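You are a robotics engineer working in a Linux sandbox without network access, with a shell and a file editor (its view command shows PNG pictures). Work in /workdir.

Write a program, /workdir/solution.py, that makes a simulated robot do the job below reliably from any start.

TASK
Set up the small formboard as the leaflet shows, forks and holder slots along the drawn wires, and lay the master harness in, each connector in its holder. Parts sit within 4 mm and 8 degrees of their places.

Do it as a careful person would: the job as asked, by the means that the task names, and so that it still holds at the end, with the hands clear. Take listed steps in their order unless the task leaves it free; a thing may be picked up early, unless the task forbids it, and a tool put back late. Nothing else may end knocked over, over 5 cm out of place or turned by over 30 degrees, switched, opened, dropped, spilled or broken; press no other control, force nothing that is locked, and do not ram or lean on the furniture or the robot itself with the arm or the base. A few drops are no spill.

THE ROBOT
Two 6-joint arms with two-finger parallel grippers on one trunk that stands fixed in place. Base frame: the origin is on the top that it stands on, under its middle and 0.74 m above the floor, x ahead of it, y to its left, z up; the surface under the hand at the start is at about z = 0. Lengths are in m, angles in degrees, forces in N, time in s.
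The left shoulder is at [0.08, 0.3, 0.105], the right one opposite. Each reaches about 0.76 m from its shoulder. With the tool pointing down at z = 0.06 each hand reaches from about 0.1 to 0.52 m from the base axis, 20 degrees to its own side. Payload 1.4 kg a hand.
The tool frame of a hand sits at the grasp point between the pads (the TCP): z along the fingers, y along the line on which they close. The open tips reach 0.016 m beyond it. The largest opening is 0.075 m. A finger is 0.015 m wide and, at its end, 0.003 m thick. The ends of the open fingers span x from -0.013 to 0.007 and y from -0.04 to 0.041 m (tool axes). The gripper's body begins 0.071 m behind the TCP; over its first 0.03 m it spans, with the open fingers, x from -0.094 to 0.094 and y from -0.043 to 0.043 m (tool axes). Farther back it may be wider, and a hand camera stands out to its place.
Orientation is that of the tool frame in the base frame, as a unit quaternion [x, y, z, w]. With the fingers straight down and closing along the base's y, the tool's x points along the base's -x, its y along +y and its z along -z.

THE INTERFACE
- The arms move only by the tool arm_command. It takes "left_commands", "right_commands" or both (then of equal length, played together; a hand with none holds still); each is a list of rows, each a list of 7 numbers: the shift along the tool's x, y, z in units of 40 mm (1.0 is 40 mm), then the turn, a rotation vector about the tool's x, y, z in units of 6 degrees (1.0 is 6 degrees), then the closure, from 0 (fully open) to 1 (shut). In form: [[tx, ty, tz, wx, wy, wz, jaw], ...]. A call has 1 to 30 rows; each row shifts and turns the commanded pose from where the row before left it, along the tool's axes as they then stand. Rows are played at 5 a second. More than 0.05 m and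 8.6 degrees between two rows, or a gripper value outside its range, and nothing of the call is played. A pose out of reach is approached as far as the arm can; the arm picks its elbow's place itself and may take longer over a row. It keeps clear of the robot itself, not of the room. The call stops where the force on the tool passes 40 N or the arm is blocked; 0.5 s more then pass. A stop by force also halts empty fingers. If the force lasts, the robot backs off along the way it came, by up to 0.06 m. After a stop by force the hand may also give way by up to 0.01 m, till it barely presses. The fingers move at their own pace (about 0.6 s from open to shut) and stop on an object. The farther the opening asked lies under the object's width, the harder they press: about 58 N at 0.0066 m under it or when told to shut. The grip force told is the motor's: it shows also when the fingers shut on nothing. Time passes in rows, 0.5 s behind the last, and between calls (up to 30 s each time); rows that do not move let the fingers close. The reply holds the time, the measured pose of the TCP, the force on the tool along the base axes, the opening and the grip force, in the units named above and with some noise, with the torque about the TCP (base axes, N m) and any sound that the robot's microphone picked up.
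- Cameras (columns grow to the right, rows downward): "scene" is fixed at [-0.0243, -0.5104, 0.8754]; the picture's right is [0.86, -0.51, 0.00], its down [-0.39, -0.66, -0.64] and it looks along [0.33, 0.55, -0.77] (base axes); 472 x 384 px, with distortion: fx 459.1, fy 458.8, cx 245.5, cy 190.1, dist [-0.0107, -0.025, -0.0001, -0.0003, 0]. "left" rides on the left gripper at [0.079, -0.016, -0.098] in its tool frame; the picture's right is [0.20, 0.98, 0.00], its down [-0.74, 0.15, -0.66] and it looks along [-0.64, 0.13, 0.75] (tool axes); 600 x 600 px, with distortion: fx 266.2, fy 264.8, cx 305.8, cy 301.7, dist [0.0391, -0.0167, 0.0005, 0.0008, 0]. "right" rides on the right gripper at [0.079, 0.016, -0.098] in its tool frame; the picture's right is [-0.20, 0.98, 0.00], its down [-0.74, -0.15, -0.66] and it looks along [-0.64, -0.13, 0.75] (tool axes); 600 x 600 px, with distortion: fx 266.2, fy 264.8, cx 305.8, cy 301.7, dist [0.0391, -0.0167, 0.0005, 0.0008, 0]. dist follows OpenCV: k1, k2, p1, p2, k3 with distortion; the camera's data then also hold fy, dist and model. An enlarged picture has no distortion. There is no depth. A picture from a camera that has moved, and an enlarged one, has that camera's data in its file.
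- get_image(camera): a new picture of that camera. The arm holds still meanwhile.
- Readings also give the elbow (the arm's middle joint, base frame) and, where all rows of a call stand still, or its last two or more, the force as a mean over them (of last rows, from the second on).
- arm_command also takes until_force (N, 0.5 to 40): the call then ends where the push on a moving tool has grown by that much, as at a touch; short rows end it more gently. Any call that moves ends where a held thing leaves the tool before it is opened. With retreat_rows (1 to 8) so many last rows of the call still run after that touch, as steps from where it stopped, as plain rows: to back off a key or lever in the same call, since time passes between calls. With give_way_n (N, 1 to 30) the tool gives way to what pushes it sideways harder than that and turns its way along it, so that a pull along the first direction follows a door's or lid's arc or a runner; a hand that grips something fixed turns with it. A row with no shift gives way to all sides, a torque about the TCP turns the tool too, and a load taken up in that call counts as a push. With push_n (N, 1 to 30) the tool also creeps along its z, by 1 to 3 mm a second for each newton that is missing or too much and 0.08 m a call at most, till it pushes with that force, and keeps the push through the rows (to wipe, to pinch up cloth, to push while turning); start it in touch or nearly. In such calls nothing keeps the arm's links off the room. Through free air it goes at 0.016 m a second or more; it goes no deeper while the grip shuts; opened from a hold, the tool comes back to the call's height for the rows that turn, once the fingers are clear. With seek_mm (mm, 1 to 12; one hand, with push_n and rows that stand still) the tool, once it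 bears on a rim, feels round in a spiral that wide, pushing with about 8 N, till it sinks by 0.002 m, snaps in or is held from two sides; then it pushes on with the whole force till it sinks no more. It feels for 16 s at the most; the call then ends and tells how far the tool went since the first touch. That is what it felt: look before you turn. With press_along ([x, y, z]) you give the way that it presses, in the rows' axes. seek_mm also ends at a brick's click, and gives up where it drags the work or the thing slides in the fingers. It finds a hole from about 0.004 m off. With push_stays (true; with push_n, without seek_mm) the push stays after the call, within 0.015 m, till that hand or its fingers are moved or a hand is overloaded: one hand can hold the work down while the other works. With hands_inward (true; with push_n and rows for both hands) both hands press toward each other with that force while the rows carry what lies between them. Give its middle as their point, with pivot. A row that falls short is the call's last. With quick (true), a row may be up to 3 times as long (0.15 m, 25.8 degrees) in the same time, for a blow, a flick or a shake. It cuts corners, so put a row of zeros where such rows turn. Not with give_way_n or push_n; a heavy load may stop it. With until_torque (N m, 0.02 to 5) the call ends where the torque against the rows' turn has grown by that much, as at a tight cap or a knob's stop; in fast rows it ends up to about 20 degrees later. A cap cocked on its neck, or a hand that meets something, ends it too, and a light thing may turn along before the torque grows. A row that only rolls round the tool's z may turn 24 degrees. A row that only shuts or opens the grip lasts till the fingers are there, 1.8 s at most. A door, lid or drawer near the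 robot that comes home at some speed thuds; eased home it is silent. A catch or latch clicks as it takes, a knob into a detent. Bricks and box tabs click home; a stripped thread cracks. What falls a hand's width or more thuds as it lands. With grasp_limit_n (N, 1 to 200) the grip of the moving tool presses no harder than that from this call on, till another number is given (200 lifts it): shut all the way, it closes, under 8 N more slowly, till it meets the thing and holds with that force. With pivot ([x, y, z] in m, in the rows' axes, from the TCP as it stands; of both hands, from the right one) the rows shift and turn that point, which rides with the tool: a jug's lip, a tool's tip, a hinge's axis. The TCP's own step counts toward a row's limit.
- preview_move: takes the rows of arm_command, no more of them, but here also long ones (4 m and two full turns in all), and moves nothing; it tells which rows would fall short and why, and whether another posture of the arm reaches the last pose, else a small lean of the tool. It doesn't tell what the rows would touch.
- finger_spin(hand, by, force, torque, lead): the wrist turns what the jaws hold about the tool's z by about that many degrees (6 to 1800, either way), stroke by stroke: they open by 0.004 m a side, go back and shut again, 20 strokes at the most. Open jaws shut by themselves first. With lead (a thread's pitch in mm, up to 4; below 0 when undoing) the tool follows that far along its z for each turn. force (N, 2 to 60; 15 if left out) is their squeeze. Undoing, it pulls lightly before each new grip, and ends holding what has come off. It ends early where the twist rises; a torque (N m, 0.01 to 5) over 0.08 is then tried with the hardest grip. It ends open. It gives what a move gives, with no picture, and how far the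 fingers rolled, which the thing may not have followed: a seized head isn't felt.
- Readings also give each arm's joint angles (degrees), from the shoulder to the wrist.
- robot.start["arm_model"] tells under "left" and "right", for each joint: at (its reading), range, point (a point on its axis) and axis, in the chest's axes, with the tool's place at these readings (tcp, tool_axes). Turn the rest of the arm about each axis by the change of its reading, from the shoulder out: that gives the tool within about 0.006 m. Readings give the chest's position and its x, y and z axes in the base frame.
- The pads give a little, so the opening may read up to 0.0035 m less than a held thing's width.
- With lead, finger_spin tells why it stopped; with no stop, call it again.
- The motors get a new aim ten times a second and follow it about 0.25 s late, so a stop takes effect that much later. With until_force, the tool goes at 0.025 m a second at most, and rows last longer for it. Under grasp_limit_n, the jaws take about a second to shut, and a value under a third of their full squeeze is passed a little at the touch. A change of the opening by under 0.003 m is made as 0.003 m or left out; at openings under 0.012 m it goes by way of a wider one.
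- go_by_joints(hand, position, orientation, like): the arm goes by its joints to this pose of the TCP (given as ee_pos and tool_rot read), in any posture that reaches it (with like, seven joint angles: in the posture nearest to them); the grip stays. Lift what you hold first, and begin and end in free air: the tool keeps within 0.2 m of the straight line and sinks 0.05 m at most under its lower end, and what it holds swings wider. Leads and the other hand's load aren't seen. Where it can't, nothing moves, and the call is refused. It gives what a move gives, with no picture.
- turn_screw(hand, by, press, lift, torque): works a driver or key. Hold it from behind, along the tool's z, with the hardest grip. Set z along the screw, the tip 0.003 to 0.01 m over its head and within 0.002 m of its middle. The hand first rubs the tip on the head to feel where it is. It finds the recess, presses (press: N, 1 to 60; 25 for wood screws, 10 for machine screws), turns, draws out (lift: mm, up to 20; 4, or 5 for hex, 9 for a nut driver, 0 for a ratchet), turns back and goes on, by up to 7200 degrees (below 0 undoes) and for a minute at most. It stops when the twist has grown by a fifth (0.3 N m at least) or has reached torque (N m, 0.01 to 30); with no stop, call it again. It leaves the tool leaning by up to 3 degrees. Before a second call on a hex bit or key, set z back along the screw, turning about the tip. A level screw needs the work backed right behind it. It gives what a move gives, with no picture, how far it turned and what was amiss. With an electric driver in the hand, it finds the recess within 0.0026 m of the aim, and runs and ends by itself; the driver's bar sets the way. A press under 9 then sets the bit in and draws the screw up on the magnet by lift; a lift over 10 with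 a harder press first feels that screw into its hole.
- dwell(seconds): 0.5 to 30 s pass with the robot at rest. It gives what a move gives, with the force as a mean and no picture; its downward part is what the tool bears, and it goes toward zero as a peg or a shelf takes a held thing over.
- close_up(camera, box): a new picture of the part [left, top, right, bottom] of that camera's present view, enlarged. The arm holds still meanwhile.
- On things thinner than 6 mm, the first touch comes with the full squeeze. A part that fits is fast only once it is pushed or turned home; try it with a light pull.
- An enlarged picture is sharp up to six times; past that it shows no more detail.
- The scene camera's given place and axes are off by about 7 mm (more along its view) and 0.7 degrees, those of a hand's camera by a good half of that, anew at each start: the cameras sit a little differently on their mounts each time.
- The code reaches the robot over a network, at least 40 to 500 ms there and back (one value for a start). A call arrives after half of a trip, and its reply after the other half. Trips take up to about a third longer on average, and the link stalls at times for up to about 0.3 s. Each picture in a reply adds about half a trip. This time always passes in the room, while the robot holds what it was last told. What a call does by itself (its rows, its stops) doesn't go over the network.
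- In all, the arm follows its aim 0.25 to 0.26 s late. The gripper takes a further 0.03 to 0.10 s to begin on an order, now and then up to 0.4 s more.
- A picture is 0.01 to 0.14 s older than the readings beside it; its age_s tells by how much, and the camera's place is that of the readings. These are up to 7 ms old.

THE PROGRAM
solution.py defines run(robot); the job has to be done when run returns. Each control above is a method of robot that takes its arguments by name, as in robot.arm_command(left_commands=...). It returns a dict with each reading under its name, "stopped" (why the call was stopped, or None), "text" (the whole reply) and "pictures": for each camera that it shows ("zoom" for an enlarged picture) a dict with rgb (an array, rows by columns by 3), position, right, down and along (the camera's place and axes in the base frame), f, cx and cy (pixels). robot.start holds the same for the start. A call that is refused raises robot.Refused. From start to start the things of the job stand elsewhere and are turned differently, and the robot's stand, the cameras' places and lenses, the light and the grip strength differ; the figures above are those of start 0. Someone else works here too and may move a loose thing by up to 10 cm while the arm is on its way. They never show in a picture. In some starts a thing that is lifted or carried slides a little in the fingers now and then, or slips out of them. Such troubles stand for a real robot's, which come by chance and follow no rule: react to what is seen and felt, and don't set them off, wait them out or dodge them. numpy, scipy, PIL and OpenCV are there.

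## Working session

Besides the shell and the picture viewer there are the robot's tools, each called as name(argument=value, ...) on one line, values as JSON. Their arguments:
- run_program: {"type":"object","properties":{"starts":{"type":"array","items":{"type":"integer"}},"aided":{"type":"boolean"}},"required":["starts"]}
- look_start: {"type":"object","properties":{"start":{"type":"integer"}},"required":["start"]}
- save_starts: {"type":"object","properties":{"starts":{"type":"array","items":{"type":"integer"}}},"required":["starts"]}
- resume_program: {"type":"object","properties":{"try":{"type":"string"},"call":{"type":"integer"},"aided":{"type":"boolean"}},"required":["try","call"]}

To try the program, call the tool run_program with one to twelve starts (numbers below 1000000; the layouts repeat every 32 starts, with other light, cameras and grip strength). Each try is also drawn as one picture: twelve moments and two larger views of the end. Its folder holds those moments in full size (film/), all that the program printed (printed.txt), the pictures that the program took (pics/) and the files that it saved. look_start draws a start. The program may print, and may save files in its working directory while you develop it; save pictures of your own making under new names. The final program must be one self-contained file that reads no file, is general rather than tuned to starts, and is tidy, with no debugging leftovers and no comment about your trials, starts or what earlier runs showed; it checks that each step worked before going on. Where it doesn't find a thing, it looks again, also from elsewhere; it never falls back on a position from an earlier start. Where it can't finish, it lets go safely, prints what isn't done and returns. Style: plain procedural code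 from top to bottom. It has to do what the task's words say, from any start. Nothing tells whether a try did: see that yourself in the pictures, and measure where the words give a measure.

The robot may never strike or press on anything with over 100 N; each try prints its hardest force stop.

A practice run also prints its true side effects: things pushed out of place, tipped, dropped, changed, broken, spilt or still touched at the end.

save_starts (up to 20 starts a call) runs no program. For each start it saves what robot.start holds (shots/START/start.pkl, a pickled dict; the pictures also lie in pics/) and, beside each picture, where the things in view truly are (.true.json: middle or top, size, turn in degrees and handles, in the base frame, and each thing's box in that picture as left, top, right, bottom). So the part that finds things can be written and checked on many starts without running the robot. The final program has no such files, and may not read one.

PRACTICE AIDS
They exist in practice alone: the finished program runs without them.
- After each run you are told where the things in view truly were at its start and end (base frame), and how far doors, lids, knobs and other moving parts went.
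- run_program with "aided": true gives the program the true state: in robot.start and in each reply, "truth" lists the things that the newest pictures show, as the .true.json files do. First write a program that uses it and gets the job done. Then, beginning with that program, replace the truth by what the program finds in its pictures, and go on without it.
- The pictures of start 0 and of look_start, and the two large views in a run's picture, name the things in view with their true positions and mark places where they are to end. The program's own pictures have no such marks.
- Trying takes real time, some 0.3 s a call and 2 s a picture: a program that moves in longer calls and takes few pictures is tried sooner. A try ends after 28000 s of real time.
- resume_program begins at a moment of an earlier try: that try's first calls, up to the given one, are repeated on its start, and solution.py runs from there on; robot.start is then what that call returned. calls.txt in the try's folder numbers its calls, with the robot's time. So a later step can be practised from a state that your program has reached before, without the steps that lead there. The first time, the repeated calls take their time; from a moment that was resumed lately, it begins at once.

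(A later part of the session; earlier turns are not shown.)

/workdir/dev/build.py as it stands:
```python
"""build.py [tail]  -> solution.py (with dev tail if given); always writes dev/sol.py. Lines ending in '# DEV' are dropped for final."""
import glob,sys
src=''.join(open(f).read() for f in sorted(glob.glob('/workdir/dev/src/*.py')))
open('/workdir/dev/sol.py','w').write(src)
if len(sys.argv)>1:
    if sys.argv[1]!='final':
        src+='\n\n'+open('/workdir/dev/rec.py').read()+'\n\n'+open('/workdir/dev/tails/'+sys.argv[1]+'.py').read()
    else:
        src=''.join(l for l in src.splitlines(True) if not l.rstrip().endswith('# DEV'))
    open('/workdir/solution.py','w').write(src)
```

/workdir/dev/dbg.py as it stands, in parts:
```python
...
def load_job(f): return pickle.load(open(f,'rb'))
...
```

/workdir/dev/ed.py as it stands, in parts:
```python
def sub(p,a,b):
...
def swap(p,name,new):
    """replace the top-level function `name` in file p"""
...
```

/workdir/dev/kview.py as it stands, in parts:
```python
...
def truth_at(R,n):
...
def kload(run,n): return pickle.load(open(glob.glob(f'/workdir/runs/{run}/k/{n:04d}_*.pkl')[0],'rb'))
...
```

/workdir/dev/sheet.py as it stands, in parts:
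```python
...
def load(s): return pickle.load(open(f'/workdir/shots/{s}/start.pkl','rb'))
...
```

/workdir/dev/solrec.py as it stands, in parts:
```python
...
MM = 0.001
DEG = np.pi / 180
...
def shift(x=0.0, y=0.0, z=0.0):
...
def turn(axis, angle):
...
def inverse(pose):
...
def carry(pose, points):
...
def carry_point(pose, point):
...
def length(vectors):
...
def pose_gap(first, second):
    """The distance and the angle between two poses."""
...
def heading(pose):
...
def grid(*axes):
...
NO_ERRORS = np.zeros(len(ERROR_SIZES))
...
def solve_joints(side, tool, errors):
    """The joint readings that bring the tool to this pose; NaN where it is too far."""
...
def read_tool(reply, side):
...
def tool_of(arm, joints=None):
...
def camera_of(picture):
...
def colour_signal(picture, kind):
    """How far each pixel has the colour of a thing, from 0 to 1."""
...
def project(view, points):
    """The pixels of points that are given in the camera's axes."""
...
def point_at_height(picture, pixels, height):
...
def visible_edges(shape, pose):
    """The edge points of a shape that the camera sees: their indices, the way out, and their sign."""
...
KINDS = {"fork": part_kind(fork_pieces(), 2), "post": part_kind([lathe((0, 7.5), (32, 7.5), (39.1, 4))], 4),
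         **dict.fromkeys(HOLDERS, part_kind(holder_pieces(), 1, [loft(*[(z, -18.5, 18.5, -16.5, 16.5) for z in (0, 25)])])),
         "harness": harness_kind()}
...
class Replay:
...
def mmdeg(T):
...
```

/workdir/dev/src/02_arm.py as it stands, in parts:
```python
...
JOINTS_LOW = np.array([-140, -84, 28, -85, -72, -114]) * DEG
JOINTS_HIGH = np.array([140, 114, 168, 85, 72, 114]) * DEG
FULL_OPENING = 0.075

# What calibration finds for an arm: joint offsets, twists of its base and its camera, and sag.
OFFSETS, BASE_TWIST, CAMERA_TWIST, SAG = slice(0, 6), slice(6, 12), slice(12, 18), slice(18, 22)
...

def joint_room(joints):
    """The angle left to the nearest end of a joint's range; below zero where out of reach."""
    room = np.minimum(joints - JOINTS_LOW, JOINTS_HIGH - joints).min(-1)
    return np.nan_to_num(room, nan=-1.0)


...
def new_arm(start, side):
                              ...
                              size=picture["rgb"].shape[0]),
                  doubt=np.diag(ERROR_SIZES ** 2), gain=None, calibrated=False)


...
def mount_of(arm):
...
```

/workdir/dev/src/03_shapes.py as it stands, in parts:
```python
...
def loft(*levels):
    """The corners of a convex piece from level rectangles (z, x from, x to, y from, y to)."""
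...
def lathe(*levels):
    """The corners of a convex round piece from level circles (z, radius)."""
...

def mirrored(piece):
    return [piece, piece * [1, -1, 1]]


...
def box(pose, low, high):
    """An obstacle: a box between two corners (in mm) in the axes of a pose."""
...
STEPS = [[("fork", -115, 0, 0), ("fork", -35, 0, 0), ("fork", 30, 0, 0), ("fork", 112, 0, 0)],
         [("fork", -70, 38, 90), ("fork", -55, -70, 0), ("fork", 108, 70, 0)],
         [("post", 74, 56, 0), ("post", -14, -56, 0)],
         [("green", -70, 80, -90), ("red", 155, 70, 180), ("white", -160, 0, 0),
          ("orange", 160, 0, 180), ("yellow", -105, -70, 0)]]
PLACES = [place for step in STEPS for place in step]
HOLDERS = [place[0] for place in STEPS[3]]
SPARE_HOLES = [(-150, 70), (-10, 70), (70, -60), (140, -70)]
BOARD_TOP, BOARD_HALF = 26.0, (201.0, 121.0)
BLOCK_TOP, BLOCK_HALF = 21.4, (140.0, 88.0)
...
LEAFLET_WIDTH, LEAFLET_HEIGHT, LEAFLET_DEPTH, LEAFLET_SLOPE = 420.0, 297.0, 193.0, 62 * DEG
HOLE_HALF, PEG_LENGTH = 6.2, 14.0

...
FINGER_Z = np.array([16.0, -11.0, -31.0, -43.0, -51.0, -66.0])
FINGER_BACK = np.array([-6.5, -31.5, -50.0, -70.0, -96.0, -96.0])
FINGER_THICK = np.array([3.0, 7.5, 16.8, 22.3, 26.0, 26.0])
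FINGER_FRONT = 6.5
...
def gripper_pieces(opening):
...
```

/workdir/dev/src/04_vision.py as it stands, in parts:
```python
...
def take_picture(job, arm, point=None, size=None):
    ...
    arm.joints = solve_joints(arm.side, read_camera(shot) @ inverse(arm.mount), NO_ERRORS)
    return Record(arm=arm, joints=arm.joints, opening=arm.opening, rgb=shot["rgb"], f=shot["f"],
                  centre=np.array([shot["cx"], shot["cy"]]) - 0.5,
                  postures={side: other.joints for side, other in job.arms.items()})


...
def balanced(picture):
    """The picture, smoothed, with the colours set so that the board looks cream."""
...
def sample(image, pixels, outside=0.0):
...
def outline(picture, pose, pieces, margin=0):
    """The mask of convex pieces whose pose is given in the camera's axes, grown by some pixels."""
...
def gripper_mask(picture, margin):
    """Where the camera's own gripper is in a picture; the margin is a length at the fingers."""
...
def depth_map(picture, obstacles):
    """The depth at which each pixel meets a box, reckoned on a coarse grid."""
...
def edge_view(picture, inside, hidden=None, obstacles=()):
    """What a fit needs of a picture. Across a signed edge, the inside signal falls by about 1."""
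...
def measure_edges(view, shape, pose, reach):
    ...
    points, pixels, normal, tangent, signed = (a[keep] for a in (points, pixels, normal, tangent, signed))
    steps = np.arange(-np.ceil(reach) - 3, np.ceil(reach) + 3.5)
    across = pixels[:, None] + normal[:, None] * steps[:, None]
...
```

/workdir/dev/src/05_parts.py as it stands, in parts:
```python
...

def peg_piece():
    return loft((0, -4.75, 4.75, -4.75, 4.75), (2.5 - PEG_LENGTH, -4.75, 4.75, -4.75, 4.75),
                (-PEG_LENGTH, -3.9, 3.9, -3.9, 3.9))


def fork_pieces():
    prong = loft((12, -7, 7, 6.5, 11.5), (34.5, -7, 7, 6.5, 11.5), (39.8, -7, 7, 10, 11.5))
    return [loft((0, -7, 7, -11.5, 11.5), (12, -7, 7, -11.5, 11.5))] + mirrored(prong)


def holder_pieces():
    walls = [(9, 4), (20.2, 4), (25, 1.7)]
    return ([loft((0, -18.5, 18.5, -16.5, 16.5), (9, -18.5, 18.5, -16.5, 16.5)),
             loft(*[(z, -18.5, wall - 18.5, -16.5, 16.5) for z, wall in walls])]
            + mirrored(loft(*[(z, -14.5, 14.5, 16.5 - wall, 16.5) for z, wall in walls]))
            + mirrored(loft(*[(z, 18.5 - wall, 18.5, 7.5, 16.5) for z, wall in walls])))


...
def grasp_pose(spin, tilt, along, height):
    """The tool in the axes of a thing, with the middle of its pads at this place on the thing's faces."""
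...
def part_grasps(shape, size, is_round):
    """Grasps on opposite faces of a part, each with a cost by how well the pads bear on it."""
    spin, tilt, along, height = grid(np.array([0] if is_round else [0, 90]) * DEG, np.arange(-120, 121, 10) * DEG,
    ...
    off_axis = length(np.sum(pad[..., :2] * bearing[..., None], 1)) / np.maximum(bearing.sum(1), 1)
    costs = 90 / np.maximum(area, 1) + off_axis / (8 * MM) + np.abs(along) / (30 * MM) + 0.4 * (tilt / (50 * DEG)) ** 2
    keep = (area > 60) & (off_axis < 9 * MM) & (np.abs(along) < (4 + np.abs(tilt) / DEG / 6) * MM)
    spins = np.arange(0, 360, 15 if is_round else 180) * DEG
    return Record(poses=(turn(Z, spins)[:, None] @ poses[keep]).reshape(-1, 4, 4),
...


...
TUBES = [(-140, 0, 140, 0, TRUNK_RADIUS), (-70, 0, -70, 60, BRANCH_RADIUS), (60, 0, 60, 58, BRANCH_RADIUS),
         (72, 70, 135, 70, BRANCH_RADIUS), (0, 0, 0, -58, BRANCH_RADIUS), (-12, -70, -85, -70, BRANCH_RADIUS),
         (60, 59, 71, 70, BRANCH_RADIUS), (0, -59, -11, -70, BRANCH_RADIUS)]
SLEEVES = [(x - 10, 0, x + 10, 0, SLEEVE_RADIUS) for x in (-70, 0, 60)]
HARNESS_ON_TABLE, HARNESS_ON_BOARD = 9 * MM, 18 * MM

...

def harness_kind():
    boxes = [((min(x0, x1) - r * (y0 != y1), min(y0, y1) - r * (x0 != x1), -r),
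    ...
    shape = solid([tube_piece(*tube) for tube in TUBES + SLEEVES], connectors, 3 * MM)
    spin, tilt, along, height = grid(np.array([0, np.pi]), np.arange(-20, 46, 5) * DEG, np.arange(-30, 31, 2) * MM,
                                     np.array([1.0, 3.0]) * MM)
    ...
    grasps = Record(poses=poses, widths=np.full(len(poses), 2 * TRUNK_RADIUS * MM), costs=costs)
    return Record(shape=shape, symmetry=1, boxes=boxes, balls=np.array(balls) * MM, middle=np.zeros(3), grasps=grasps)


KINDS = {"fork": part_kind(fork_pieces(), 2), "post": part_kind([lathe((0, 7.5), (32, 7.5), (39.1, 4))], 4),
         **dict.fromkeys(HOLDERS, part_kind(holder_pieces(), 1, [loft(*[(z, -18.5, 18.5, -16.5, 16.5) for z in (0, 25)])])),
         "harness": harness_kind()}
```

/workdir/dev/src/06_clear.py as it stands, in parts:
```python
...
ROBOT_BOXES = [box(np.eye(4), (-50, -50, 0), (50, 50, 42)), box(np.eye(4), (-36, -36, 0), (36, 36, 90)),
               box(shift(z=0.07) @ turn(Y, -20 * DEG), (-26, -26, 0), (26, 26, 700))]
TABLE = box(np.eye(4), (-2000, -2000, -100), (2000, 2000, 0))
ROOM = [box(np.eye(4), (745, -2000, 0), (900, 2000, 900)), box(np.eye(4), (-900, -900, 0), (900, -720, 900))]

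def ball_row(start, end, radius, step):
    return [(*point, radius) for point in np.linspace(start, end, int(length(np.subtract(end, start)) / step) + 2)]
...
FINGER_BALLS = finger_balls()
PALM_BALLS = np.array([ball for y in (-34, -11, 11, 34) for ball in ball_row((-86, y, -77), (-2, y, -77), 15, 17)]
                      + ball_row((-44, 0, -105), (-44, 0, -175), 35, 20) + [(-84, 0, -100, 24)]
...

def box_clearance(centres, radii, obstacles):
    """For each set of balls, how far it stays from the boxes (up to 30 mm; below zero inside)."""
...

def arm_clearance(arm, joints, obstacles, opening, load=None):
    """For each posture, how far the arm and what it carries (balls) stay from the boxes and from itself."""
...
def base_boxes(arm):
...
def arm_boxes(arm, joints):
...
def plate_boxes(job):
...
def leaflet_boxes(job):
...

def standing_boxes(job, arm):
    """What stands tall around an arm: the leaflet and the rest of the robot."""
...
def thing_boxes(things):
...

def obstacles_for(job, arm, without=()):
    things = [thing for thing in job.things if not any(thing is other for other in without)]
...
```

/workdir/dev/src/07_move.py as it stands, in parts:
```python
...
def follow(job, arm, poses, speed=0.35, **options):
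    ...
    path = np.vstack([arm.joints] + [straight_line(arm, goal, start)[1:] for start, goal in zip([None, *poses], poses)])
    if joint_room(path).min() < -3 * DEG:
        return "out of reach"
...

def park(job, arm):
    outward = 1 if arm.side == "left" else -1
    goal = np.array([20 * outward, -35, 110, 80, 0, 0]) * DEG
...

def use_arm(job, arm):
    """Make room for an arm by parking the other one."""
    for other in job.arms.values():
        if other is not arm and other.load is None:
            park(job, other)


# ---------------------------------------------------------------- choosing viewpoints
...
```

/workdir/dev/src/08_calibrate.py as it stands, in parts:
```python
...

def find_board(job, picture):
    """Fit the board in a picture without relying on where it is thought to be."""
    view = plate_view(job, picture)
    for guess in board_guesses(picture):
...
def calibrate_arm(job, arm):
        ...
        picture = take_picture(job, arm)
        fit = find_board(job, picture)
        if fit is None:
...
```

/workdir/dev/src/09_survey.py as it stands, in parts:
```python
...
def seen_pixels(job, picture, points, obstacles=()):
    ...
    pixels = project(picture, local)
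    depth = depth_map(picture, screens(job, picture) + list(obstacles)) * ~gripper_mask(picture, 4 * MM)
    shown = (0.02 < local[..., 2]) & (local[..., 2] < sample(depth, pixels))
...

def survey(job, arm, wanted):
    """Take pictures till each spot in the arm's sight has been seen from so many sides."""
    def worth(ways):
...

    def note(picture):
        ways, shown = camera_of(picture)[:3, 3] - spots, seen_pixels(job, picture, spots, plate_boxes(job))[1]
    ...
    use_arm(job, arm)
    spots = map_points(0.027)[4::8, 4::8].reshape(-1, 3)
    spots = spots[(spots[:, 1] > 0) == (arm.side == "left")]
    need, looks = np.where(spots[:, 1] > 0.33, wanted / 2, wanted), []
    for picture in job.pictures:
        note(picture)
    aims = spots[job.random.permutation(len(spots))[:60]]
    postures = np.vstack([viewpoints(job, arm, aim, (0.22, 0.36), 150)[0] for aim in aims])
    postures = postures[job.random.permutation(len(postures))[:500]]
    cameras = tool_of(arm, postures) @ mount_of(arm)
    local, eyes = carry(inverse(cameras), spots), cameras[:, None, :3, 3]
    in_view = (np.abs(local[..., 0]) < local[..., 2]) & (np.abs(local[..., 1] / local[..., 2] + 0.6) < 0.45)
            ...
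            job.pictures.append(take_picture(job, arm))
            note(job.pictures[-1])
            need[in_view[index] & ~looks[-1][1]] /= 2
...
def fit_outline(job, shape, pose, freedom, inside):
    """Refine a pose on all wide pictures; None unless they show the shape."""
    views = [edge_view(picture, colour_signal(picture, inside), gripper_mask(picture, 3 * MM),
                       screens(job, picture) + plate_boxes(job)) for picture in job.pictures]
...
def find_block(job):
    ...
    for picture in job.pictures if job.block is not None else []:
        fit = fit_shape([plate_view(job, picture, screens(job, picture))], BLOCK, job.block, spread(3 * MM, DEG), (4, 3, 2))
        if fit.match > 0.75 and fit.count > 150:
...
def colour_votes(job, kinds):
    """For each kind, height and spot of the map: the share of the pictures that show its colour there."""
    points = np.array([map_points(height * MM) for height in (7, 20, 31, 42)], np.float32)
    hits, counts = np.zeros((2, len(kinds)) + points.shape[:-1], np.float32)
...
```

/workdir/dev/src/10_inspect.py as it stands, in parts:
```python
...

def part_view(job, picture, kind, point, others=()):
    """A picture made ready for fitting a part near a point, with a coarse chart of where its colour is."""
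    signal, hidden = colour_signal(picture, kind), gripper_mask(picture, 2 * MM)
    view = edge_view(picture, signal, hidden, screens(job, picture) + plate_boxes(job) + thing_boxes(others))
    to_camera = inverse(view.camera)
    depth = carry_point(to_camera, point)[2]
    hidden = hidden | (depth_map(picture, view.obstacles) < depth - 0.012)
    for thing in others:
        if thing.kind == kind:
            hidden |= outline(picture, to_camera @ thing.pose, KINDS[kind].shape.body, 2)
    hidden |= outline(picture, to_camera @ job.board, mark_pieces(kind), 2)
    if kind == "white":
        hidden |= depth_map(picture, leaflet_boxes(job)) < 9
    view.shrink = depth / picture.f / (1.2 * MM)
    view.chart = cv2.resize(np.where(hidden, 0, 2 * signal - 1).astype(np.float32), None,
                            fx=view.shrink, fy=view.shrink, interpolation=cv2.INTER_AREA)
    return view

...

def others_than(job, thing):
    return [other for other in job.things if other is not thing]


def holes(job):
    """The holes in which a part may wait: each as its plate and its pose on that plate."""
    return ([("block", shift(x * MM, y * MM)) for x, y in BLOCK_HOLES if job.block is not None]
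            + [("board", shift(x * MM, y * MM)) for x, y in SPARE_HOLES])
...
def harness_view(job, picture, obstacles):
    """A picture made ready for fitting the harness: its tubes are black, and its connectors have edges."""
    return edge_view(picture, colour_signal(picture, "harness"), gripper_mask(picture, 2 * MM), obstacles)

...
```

```bash
cd /workdir/dev; python3 - <<'E'
import sys; sys.argv=['x']
__name__='x'
exec(open('/workdir/dev/kview.py').read())
ims=[]
for run,n in (('010_start3',736),('010_start1',880)):
    fs=sorted(glob.glob(f'/workdir/runs/{run}/k/*_refit.pkl')); k=pickle.load(open(fs[-1],'rb')); print(fs[-1],k.thing.kind,mmdeg(k.pose))
    p=k.picture; im=np.clip((p.rgb[...,::-1]/255.)**0.6*300,0,255).astype(np.uint8)
    ims.append(cv2.resize(im[:330],None,fx=2.5,fy=2.5,interpolation=cv2.INTER_CUBIC))
    local=inverse(camera_of(p))@k.pose; sh=KINDS['harness'].shape
    for q in project(p,carry(local,sh.points[visible_edges(sh,local)[0]])): cv2.circle(ims[-1],tuple(int(v) for v in ((q+0.5)*2.5-0.5)*8),10,(0,255,255),-1,cv2.LINE_AA,3)
cv2.imwrite('v/m.png',np.vstack(ims))
E
tail -9 /tmp/010_start1.txt | cut -c1-250
```

```text
/workdir/runs/010_start3/k/0736_refit.pkl harness [385.2, 613.5, 8.2, -0.1, 0.9, 76.5]
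/workdir/runs/010_start1/k/0880_refit.pkl harness [404.4, 586.7, 9.0, -0.4, 0.2, 89.0]
[877 1851s] harness [0.404 0.586 0.009] t0 l w9 tool 10>10 -> ('harness', 0, 0, 0) [0.32 0.2 ] c1.4
[880 1858s]   refit 0.69 521 [1.0, -0.0, -0.0, -0.1, 0.3, 0.0]
[880 1858s]   gap 0.008 3.1
[882 1864s]   above off [-0.1 -0.1  0.2] ang 0.4 F [-0.9, -0.3, 0.7] w 0.0248
[882 1864s]   settled off [-0.1 -0.1  0.2] ang 0.4 F [-0.9, -0.3, 0.7] w 0.0248
[883 1865s]   down off [-0.8  0.6  4.7] ang 0.2 F [2.8, 1.3, 9.1] w 0.0246
[886 1870s]   settled off [ 0.1 -0.6  1.9] ang 0.3 F [-2.9, -2.2, 20.1] w 0.0245
[887 1872s]   shut off [ 1.5 -2.8  5.8] ang 0.8 F [-2.9, -2.2, 25.5] w 0.0
[889 1876s]   lifted off [-1.1  4.2 -3.1] ang 1.0 F [-3.6, -3.5, -1.6] w 0.0
```

View /workdir/dev/v/m.png

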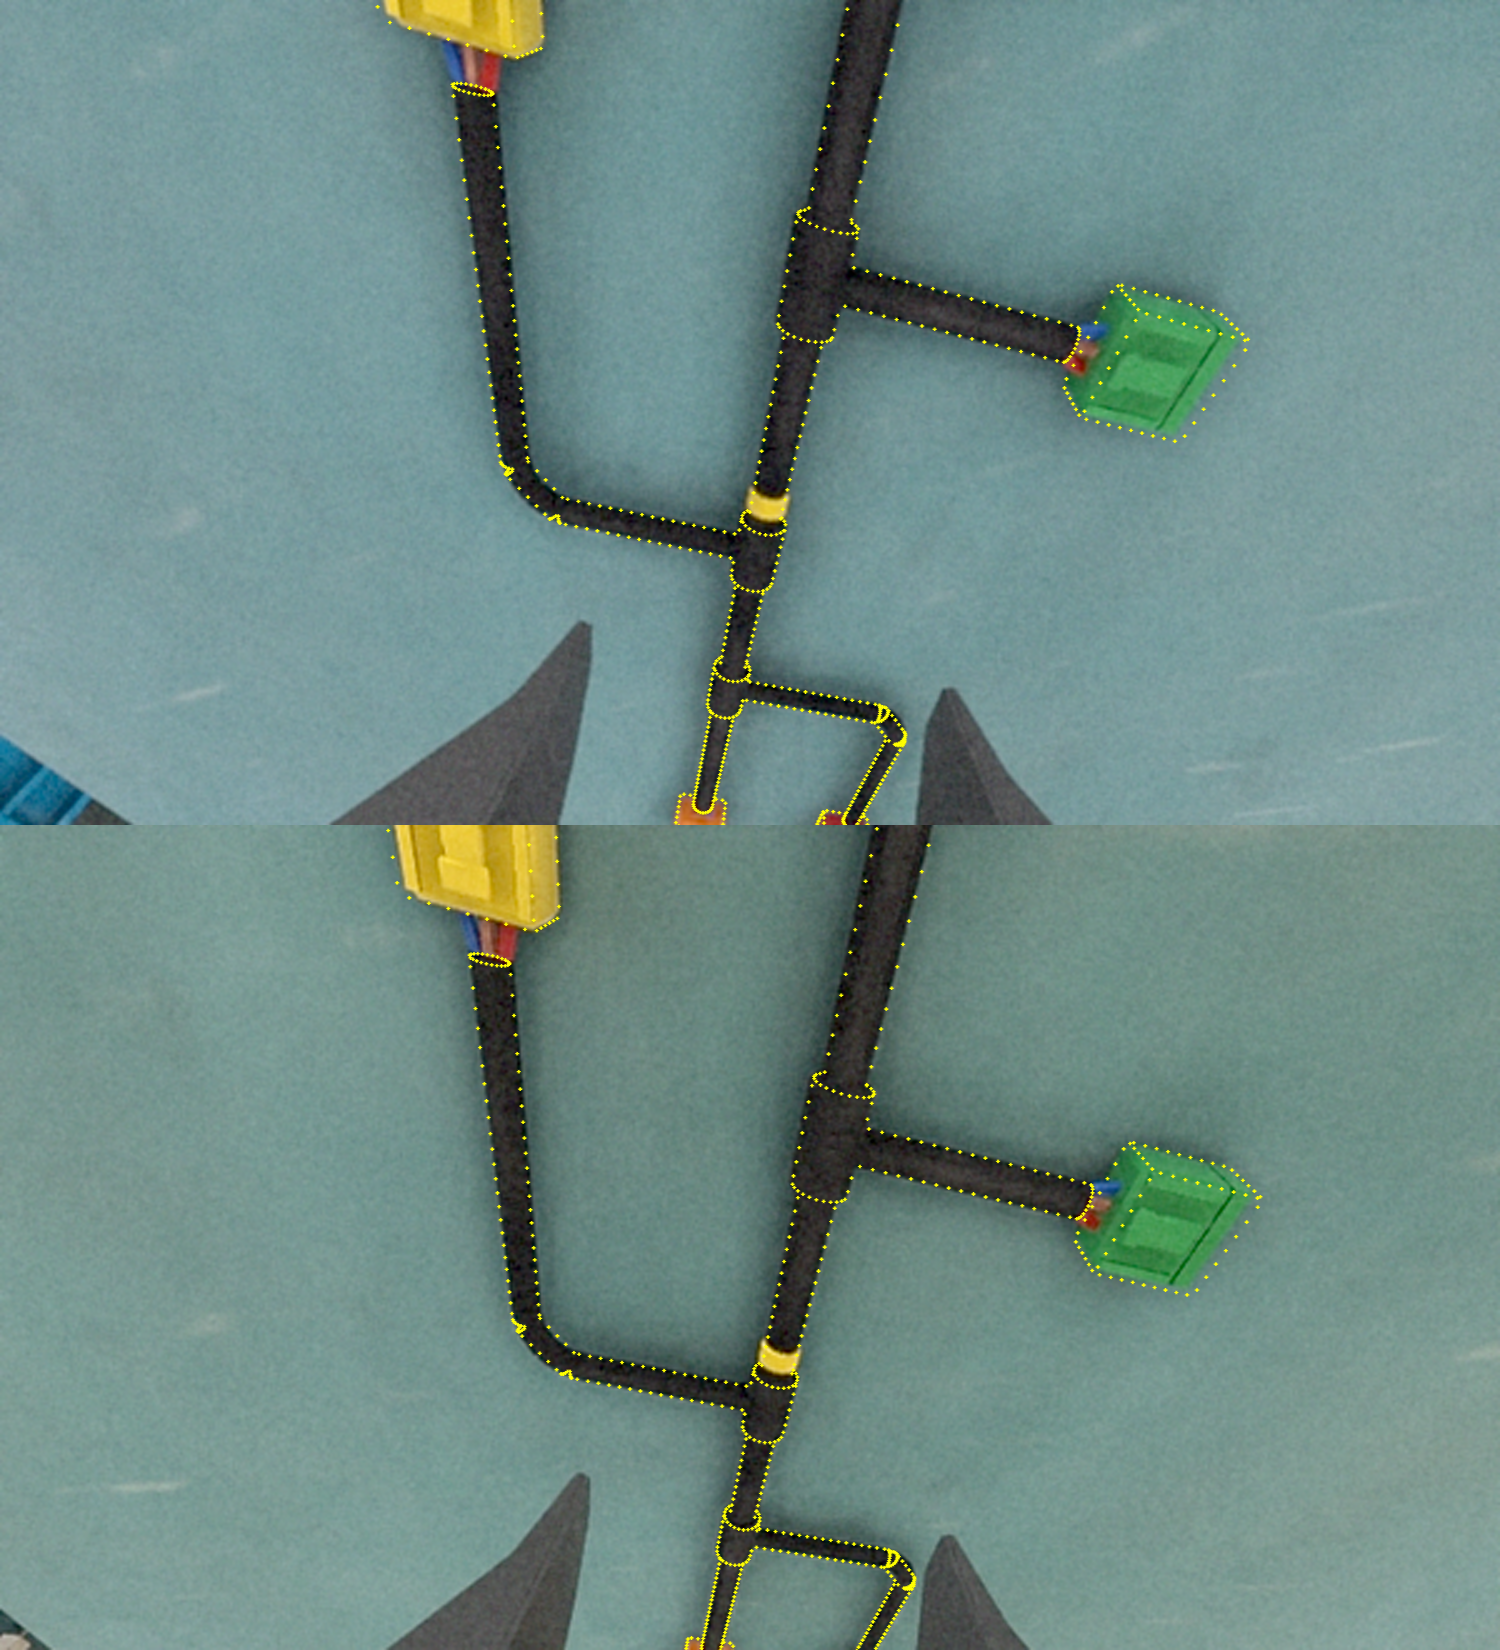

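```bash
cd /workdir/dev; python3 - <<'E'
import sys; sys.argv=['x']
__name__='x'
exec(open('/workdir/dev/kview.py').read())
for run,n0,ns in (('010_start3',736,range(738,748)),('010_start1',880,range(882,889))):
    R=Replay('/workdir/runs/'+run); k=kload(run,n0); arm=k.picture.arm
    for n in ns:
        r=R.log[n-1][2]; T=inverse(k.pose)@tool_of(arm,solve_joints('left',read_tool(r,'left'),NO_ERRORS))
        print(n,(T[:3,3]*1000).round(1),'tip',(carry_point(T,[0,0,0.016])*1000).round(1),'x',T[:3,0].round(2),r['left_force'],r['left_moment'],r['left_width'])
    print([t for t in truth_at(R,n0) if 'harness' in t['name']])
    p=k.picture; m=(colour_signal(p,'yellow')>0.5).astype(np.uint8); nn,lab,st,ce=cv2.connectedComponentsWithStats(m)
    for s,c in zip(st[1:],ce[1:]):
        if s[4]>30: print(s,(carry_point(inverse(k.pose),point_at_height(p,c,0.012))*1000).round(1))
E
```

```text
738 [-10.6   0.7  31.5] tip [-7.8  0.7 15.7] x [-0.99  0.   -0.17] [3.9, 3.1, 0.0] [-0.02, 0.04, -0.01] 0.0196
739 [-11.2   0.   31.4] tip [-8.5  0.1 15.6] x [-0.99  0.   -0.17] [1.3, 2.5, -0.3] [0.03, 0.02, -0.04] 0.0196
740 [-11.1   0.1  33.6] tip [-8.3 -0.  17.9] x [-0.98 -0.   -0.17] [0.1, -0.2, -0.5] [0.0, 0.02, -0.01] 0.0196
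741 [-12.7   0.3  33.2] tip [-9.9  0.2 17.4] x [-0.98  0.   -0.17] [1.5, 0.5, -0.1] [0.01, 0.01, 0.01] 0.0196
742 [-11.9  -0.4  14.5] tip [-9.1 -0.5 -1.3] x [-0.99 -0.01 -0.17] [0.7, 1.2, 6.5] [0.03, -0.03, -0.01] 0.0195
743 [-11.8  -0.2  13.6] tip [-9.  -0.3 -2.2] x [-0.98 -0.01 -0.18] [1.7, 1.1, 11.4] [0.04, -0.12, 0.0] 0.0195
744 [-11.9  -0.2  13.2] tip [-9.2 -0.3 -2.6] x [-0.99  0.   -0.17] [-2.9, -2.6, 10.8] [0.02, -0.15, 0.03] 0.0195
745 [-12.1  -0.6  12.8] tip [-9.4 -0.6 -2.9] x [-0.99  0.01 -0.17] [-1.0, -1.6, 13.5] [0.03, -0.14, -0.01] 0.0195
746 [-13.2   0.1  18.2] tip [-10.5  -0.    2.4] x [-0.98  0.01 -0.17] [-1.4, -0.3, 7.3] [-0.07, 0.03, 0.02] 0.0125
747 [-10.8  -2.   27.1] tip [-8.1 -2.1 11.3] x [-0.99 -0.   -0.17] [0.3, 0.0, 0.5] [-0.02, -0.01, 0.01] 0.0
[{'name': 'master harness', 'centre': [0.39, 0.613, 0.009], 'size': [0.346, 0.174, 0.018], 'yaw': 76.0, 'tilt': 0, 'foot_top_z': [0.0, 0.018]}]
[155   0  62  23 991] [-94.3 -66.9   3.1]
[298 195  17  15 181] [-16.7  -0.5   3.6]
[477 355  33  30 113] [171.4 303.6   3.6]
882 [-11.6   0.1  33.1] tip [-8.9  0.1 17.3] x [-0.99 -0.   -0.17] [-0.9, -0.3, 0.7] [0.0, 0.03, -0.01] 0.0248
883 [-10.8   0.8  15.5] tip [-8.   0.7 -0.2] x [-0.98  0.   -0.17] [2.8, 1.3, 9.1] [0.04, -0.03, -0.01] 0.0246
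884 [-11.7   0.3  13.7] tip [-8.9  0.2 -2.1] x [-0.98  0.   -0.17] [-1.1, -0.6, 15.8] [0.11, -0.17, -0.01] 0.0245
885 [-11.7   0.4  13.1] tip [-8.9  0.3 -2.6] x [-0.98  0.   -0.18] [-0.8, 0.0, 18.3] [0.14, -0.14, 0.01] 0.0245
886 [-12.   -0.1  12.8] tip [-9.2 -0.  -2.9] x [-0.98  0.   -0.17] [-2.9, -2.2, 20.1] [0.13, -0.22, 0.05] 0.0245
887 [-14.2  -1.5  16.7] tip [-11.6  -1.6   0.9] x [-0.99 -0.   -0.16] [-2.9, -2.2, 25.5] [0.03, 0.07, 0.01] 0.0
888 [-12.6  -1.2  20.4] tip [-10.   -1.1   4.6] x [-0.99  0.   -0.16] [0.3, 0.0, 6.1] [-0.08, 0.02, 0.0] 0.0
[{'name': 'master harness', 'centre': [0.408, 0.589, 0.009], 'size': [0.346, 0.174, 0.018], 'yaw': 89.0, 'tilt': 0, 'foot_top_z': [0.0, 0.018]}]
[ 159    0   65   43 2168] [-97.1 -68.5   2.3]
[303 206  16  15 174] [-16.3  -0.8   2.9]
[510 504  12  14 106] [4914.7 4715.4   41.3]
```

```bash
cd /workdir/dev; ls *.py; cat parttest.py 2>/dev/null | head -50
```

```text
board0.py
build.py
dbg.py
dims.py
dims2.py
e1.py
e2.py
e3.py
ed.py
fric.py
hv.py
kin.py
kview.py
mont.py
mv.py
plantest.py
rec.py
sheet.py
sol.py
solrec.py
stats.py
t1.py
t2.py
t3.py
t4.py
t5.py
t6.py
t7.py
vis0.py
```

```bash
cd /workdir/dev; grep -l "fits{r}" *.py; cat $(grep -l "dump.*fits{r}" *.py | head -1) | cut -c1-260
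```

```text
dims.py
plantest.py
```

```bash
cd /workdir/dev; python3 - <<'E'
exec(open('ed.py').read())
# ---- shapes
s=open('src/06_clear.py').read()
a=s.index('def ball_row'); b=s.index('PALM_BALLS =')
balls=s[a:b]; s=s[:a].rstrip('\n')+'\n'+s[b:]
a=s.index('def box_clearance'); b=s.index('def arm_clearance')
boxc=s[a:b]; s=s[:a]+s[b:]
open('src/06_clear.py','w').write(s)
open('src/03_shapes.py','a').write('''

def finger_boxes(tool, opening):
    """Boxes that stand for the fingers where they hide something, a little clear of what they hold."""
    inner = opening / 2 / MM + 1
    return [box(tool, (back, y, near), (FINGER_FRONT + 1, y + thick, far))
            for far, near, back, thick in zip(FINGER_Z, FINGER_Z[1:], FINGER_BACK[1:], FINGER_THICK[1:])
            for y in (inner, -inner - thick)]


'''+boxc+balls)
sub('03_shapes.py','def mirrored(piece):','''def bevelled(x, y, z, bevel=0.7):
    """The corners of a block with bevelled edges that stands on the origin, from its half sides and its height."""
    u, v = x - bevel, y - bevel
    return loft((0, -u, u, -v, v), (z, -u, u, -v, v),
                *[(height, *sides) for height in (bevel, z - bevel) for sides in ((-x, x, -v, v), (-u, u, -y, y))])


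def mirrored(piece):''')
sub('03_shapes.py','HOLE_HALF, PEG_LENGTH = 6.2, 14.0','HOLE_HALF, PEG_LENGTH = 6.2, 14.3')
sub('03_shapes.py','HOLDERS = [place[0] for place in STEPS[3]]','HOLDERS = [place[0] for place in STEPS[3]]\nHARNESS_PLACE = ("harness", 0, 0, 0)')
swap('05_parts.py','peg_piece','''def peg_piece():
    return loft((0, -4.75, 4.75, -4.75, 4.75), (2.1 - PEG_LENGTH, -4.75, 4.75, -4.75, 4.75), (-PEG_LENGTH, -3, 3, -3, 3))''')
swap('05_parts.py','fork_pieces','''def fork_pieces():
    return [bevelled(7, 11.5, 13.3)] + mirrored(loft((13.3, -7, 7, 6.5, 11.5), (34.8, -7, 7, 6.5, 11.5), (40.1, -7, 7, 10, 11.5)))''')
swap('05_parts.py','holder_pieces','''def holder_pieces():
    walls = [(10, 4), (20, 4), (25, 1.5)]
    return ([bevelled(18.5, 16.5, 10), loft(*[(z, -18.5, wall - 18.5, -16.5, 16.5) for z, wall in walls])]
            + mirrored(loft(*[(z, -14.5, 14.5, 16.5 - wall, 16.5) for z, wall in walls]))
            + mirrored(loft(*[(z, 18.5 - wall, 18.5, 7.5, 16.5) for z, wall in walls])))''')
sub('05_parts.py','lathe((0, 7.5), (32, 7.5), (39.1, 4))','lathe((0, 7.5), (31.5, 7.5), (39.2, 4))')
sub('05_parts.py','HARNESS_ON_TABLE, HARNESS_ON_BOARD = 9 * MM, 18 * MM','HARNESS_ON_TABLE, HARNESS_ON_BOARD = 9 * MM, 19 * MM')
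sub('05_parts.py','''    costs = 90 / np.maximum(area, 1) + off_axis / (8 * MM) + np.abs(along) / (30 * MM) + 0.4 * (tilt / (50 * DEG)) ** 2
''','''    costs = 90 / np.maximum(area, 1) + off_axis / (8 * MM) + np.abs(along) / (30 * MM) + 0.4 * (tilt / (50 * DEG)) ** 2
    costs += (tilt < -5 * DEG) * (1.5 if is_round else 0.7)
''')
sub('05_parts.py','''each with a cost by how well the pads bear on it."""''','''each with a cost by how well the pads bear and the camera sees."""''')
s=open('src/05_parts.py').read()
a=s.index('    spin, tilt, along, height = grid(np.array([0, np.pi])'); b=s.index('KINDS = {')
s=s[:a]+'''    return Record(shape=shape, symmetry=1, boxes=boxes, balls=np.array(balls) * MM, middle=np.zeros(3),
                  grasps=harness_grasps(boxes))


'''+s[b:]
s=s.replace('def harness_kind():','''def harness_grasps(boxes):
    """Grasps across the tubes near the middle of the harness, where the fingers clear the rest of it."""
    poses, widths, costs = [], [], []
    for index, (x0, y0, x1, y1, radius) in enumerate(TUBES[:6]):
        spin, tilt, along, height = grid(np.array([0, np.pi]), np.arange(-20, 41, 10) * DEG,
                                         np.arange(8, np.hypot(x1 - x0, y1 - y0) - 7, 4) * MM, np.array([2, 4]) * MM)
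        tools = shift(x0 * MM, y0 * MM) @ turn(Z, np.arctan2(y1 - y0, x1 - x0)) @ shift(along) @ grasp_pose(spin, tilt, 0, height)
        fingers = np.vstack([(FINGER_BALLS + [0, (radius + gap) * MM, 0, 0]) * [1, side, 1, 1]
                             for gap in (0, 4, 8) for side in (-1, 1)])
        rest = [box(np.eye(4), *corners) for corners in boxes[:index] + boxes[index + 1:]]
        clearance, lever = box_clearance(carry(tools, fingers[:, :3]), fingers[:, 3], rest), length(tools[:, :2, 3])
        keep = (clearance > 2 * MM) & (lever < 0.1)
        poses += list(tools[keep])
        widths += [2 * radius * MM] * keep.sum()
        costs += list((lever / 0.025 + height / (8 * MM) + (tilt / (45 * DEG)) ** 2 + 3 * MM / clearance.clip(MM))[keep])
    return Record(poses=np.array(poses), widths=np.array(widths), costs=np.array(costs))


def harness_kind():''')
open('src/05_parts.py','w').write(s)
# ---- arm
swap('02_arm.py','joint_room','''def joint_room(joints):
    """The angle left to the nearest end of a joint's range, the elbow's counting less; below zero where out of reach."""
    room = np.minimum((joints - JOINTS_LOW) * [1, 1, 0.35, 1, 1, 1], JOINTS_HIGH - joints).min(-1)
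    return np.nan_to_num(room, nan=-1.0)''')
sub('02_arm.py','gain=None, calibrated=False)','gain=None, calibrated=False, setbacks=[])')
sub('02_arm.py','FULL_OPENING = 0.075\n','FULL_OPENING = 0.075\nPARKED = {"left": np.array([20, -35, 110, 80, 0, 0]) * DEG, "right": np.array([-20, -35, 110, 80, 0, 0]) * DEG}\n')
# ---- vision
sub('04_vision.py','''    return Record(arm=arm, joints=arm.joints, opening=arm.opening, rgb=shot["rgb"], f=shot["f"],
                  centre=np.array([shot["cx"], shot["cy"]]) - 0.5,
''','''    held = [] if arm.load is None else [carry(arm.load.in_hand, piece) for piece in KINDS[arm.load.kind].shape.pieces]
    return Record(arm=arm, joints=arm.joints, opening=arm.opening, held=held, rgb=shot["rgb"], f=shot["f"],
                  centre=np.array([shot["cx"], shot["cy"]]) - 0.5,
''')
swap('04_vision.py','gripper_mask','''def gripper_mask(picture, margin, with_load=True):
    """Where the camera's own gripper is in a picture; the margin is a length at the fingers."""
    pieces = gripper_pieces(picture.opening) + getattr(picture, "held", []) * with_load
    return outline(picture, inverse(mount_of(picture.arm)), pieces, margin * picture.f / 0.125)''')
swap('04_vision.py','edge_view','''def edge_view(picture, inside, hidden=False, obstacles=(), alike=False):
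    """What a fit needs of a picture. Across a signed edge the inside signal falls by about 1, except where all is alike."""
    image = np.dstack([balanced(picture), inside]).astype(np.float32)
    image[hidden] = np.nan
    return Record(image=image, alike=np.zeros_like(image[..., 0]) + alike, f=picture.f, centre=picture.centre,
                  camera=camera_of(picture), obstacles=obstacles)''')
sub('04_vision.py','''    steps = np.arange(-np.ceil(reach) - 3''','''    signed = signed & (sample(view.alike, (pixels + 2 * normal)[None])[0] == 0)
    steps = np.arange(-np.ceil(reach) - 3''')
swap('08_calibrate.py','plate_view','''def plate_view(picture, obstacles=()):
    """A picture made ready for fitting the board or the block, with all that stands before them left out."""
    hidden = gripper_mask(picture, 3 * MM if picture.arm.calibrated else 8 * MM)
    return edge_view(picture, -np.log(balanced(picture).min(2) + 25), hidden, obstacles)''')
sub('08_calibrate.py','view = plate_view(job, picture)','view = plate_view(picture)')
sub('08_calibrate.py','def find_board(job, picture)','def find_board(picture)')
sub('08_calibrate.py','fit = find_board(job, picture)','fit = find_board(picture)')
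sub('09_survey.py','plate_view(job, picture, screens','plate_view(picture, screens')
# ---- clearance
swap('06_clear.py','standing_boxes','''def standing_boxes(job, arm, once_parked=False):
    """What stands tall around an arm: the leaflet and the rest of the robot."""
    other = job.arms["left" if arm.side == "right" else "right"]
    return (ROBOT_BOXES + base_boxes(arm) + base_boxes(other) + leaflet_boxes(job)
            + arm_boxes(other, PARKED[other.side] if once_parked else other.joints))''')
swap('06_clear.py','obstacles_for','''def others_than(job, thing):
    return [other for other in job.things if other is not thing]


def obstacles_for(job, arm, thing=None):
    """All that an arm has to keep clear of while it handles a thing, with the other arm parked."""
    return [TABLE] + ROOM + standing_boxes(job, arm, True) + plate_boxes(job) + thing_boxes(others_than(job, thing))''')
swap('07_move.py','park','''def park(job, arm):
    return np.abs(arm.joints - PARKED[arm.side]).max() < 5 * DEG or travel(job, arm, PARKED[arm.side])''')
swap('07_move.py','use_arm','''def use_arm(job, arm):
    """Make room for an arm by parking the other one; return whether that worked."""
    return all(park(job, other) for other in job.arms.values() if other is not arm)''')
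# ---- survey
sub('09_survey.py','''def survey(job, arm, wanted):
    """Take pictures till each spot in the arm's sight has been seen from so many sides."""''','''def survey(job, arm, around=None):
    """Take pictures till the arm's half of the table, or its part around a point, has been seen from three sides."""''')
sub('09_survey.py','''    use_arm(job, arm)
    spots = map_points(0.027)[4::8, 4::8].reshape(-1, 3)
    spots = spots[(spots[:, 1] > 0) == (arm.side == "left")]
    need, looks = np.where(spots[:, 1] > 0.33, wanted / 2, wanted), []
    for picture in job.pictures:
        note(picture)
''','''    spots = map_points(0.027)[4::8, 4::8].reshape(-1, 3)
    if around is None:
        spots = spots[(spots[:, 1] > 0) == (arm.side == "left")]
    else:
        spots = spots[length((spots - around)[:, :2]) < 0.17]
    need, looks = np.where((spots[:, 1] > 0.33) & (around is None), 1.5, 3.0), []
    for picture in job.pictures:
        count_in(picture)
    use_arm(job, arm)
''')
sub('09_survey.py','def note(picture):','def count_in(picture):')
sub('09_survey.py','note(job.pictures[-1])','count_in(job.pictures[-1])')
sub('09_survey.py','''    postures = np.vstack([viewpoints(job, arm, aim, (0.22, 0.36), 150)[0] for aim in aims])
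''','''    postures = np.vstack([arm.joints] + [viewpoints(job, arm, aim, (0.22, 0.36), 150)[0] for aim in aims])
''')
sub('09_survey.py','for height in (7, 20, 31, 42)]','for height in (7, 20, 31, 42, 56)]')
# ---- inspect
swap('10_inspect.py','part_view','''def part_view(job, picture, kind, point, others=()):
    """A picture made ready for fitting a part near a point, with a coarse chart of where its colour is."""
    signal, to_camera = colour_signal(picture, kind), inverse(camera_of(picture))
    alike = outline(picture, to_camera @ job.board, mark_pieces(kind), 2)
    for thing in others:
        if thing.kind == kind:
            alike |= outline(picture, to_camera @ thing.pose, KINDS[kind].shape.body, 2)
    if kind == "white":
        alike |= depth_map(picture, leaflet_boxes(job)) < 9
    obstacles = screens(job, picture) + plate_boxes(job) + thing_boxes(others)
    fingers = finger_boxes(tool_of(picture.arm, picture.joints), picture.opening)
    view, depth = edge_view(picture, signal, obstacles=obstacles + fingers, alike=alike), carry_point(to_camera, point)[2]
    hidden = alike | gripper_mask(picture, 2 * MM, False) | (depth_map(picture, obstacles) < depth - 0.012)
    view.shrink = depth / picture.f / (1.2 * MM)
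    view.chart = cv2.resize(np.where(hidden, 0, 2 * signal - 1).astype(np.float32), None,
                            fx=view.shrink, fy=view.shrink, interpolation=cv2.INTER_AREA)
    return view''')
sub('10_inspect.py','''def others_than(job, thing):
    return [other for other in job.things if other is not thing]


''','')
sub('10_inspect.py','colour_signal(picture, "harness"), gripper_mask(picture, 2 * MM), obstacles)','colour_signal(picture, "harness"), gripper_mask(picture, 2 * MM, False), obstacles)')
E
python3 build.py; cat > parttest.py <<'E'
exec(open('/workdir/dev/dbg.py').read())
for r in map(int,sys.argv[1:]):
    job=load_job(f'/workdir/runs/009_start{r}/job.pkl'); job.board[2,3]=BOARD_TOP*MM; job.block[2,3]=BLOCK_TOP*MM
    if job.leaflet is None: find_leaflet(job)
    old=pickle.load(open(f'/tmp/fits{r}.pkl','rb')); out=[]
    for _,kind,t,pose,m in old:
        if m<0.3: continue
        pics=[p for u,p in job.close if u['centre']==t['centre']][0][:2]
        t0=time.time(); f=find_part([part_view(job,p,kind,t['p']) for p in pics],kind,t['p'])
        sym=KINDS[kind].symmetry; d,a=min((pose_gap(f.pose@turn(Z,2*np.pi*i/sym),pose) for i in range(sym)),key=lambda x:x[1])
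        yaw=(heading(inverse(job.to_mine)@f.pose)/DEG-t['yaw']+45)%90-45
        out.append(f"{kind[:3]} t{t['tilt']} m{f.match:.2f} c{f.cover/len(f.sights):.0f} d{d*1000:.1f} a{a/DEG:.0f}"+(f' YAW{yaw:.0f}' if kind=='post' else '')+f' {time.time()-t0:.0f}s')
    print(r,' | '.join(out))
E
python3 parttest.py 24 14 > /tmp/a.txt 2>&1 & python3 parttest.py 6 11 > /tmp/b.txt 2>&1; wait; cat /tmp/a.txt /tmp/b.txt; python3 -c "
exec(open('/workdir/dev/dbg.py').read())
g=KINDS['harness'].grasps; print(len(g.costs))
for i in np.argsort(g.costs)[:4]: print(mmdeg(g.poses[i]),g.costs[i])
print({k:(len(v.shape.points),v.shape.planes.shape) for k,v in KINDS.items()})"
```

```text
24 for t54 m0.80 c694 d0.4 a0 2s | whi t23 m0.74 c876 d0.9 a0 3s | yel t35 m0.69 c1267 d0.2 a0 3s | ora t0 m0.70 c1272 d0.7 a0 3s | for t0 m0.78 c574 d0.6 a0 1s | for t0 m0.80 c621 d1.1 a0 1s | for t0 m0.76 c564 d0.3 a0 1s | red t0 m0.68 c1153 d0.7 a1 3s | pos t0 m0.83 c247 d0.3 a1 YAW0 1s | for t0 m0.79 c510 d0.1 a0 1s | for t0 m0.77 c619 d0.7 a0 1s | gre t90 m0.81 c1186 d0.3 a0 3s | for t0 m0.81 c626 d0.6 a0 1s | pos t0 m0.85 c393 d0.4 a4 YAW-0 1s
14 pos t0 m0.88 c272 d0.3 a4 YAW0 1s | whi t0 m0.67 c1075 d0.6 a0 3s | for t0 m0.76 c627 d0.6 a0 2s | for t90 m0.77 c607 d1.1 a0 1s | red t90 m0.79 c975 d0.6 a0 3s | for t0 m0.76 c520 d1.0 a0 1s | yel t0 m0.65 c1184 d0.6 a0 3s | for t0 m0.80 c511 d0.2 a0 1s | gre t0 m0.58 c1218 d0.5 a1 3s | for t0 m0.74 c580 d0.7 a0 1s | for t0 m0.80 c612 d0.3 a0 1s | ora t0 m0.61 c1304 d0.8 a0 3s | pos t0 m0.79 c341 d0.8 a7 YAW0 1s | for t90 m0.75 c762 d0.9 a1 1s
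6 for t0 m0.75 c594 d0.8 a0 1s | for t68 m0.80 c560 d1.0 a0 1s | for t0 m0.77 c697 d0.4 a0 1s | pos t0 m0.80 c276 d0.5 a27 YAW-1 1s | for t90 m0.80 c676 d0.9 a1 1s | ora t0 m0.58 c1330 d0.8 a1 3s | pos t0 m0.82 c273 d0.6 a18 YAW-4 1s | for t0 m0.81 c536 d0.4 a0 1s | gre t90 m0.69 c1343 d0.9 a0 3s | whi t26 m0.69 c1041 d1.4 a0 3s
11 yel t43 m0.76 c1358 d0.4 a0 3s | for t0 m0.78 c648 d1.3 a0 1s | for t62 m0.75 c498 d0.5 a1 1s | ora t0 m0.72 c1137 d0.2 a0 3s | gre t0 m0.72 c1230 d0.9 a1 3s | pos t0 m0.82 c285 d0.8 a3 YAW-0 1s | for t0 m0.73 c552 d0.4 a0 1s | red t0 m0.61 c1227 d0.9 a3 3s | for t0 m0.70 c576 d1.0 a0 1s | for t0 m0.81 c514 d0.4 a0 1s | pos t90 m0.77 c368 d0.5 a1 YAW-0 1s | whi t0 m0.75 c1227 d0.8 a1 3s | for t0 m0.77 c521 d0.4 a0 1s | for t0 m0.70 c630 d0.5 a0 1s
1162
[0.0, -20.0, 10.0, 127.3, 127.3, -0.0] 1.478571492129452
[0.0, -24.0, 10.0, 127.3, 127.3, -0.0] 1.4827272849191324
[0.0, -22.6, 9.9, 122.0, 122.0, -10.7] 1.5006647187483217
[0.0, -18.6, 9.9, 122.0, 122.0, -10.7] 1.535038575032645
{'fork': (702, (4, 26, 4)), 'post': (1016, (2, 50, 4)), 'green': (1068, (7, 26, 4)), 'red': (1068, (7, 26, 4)), 'white': (1068, (7, 26, 4)), 'orange': (1068, (7, 26, 4)), 'yellow': (1068, (7, 26, 4)), 'harness': (5591, (16, 26, 4))}
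```

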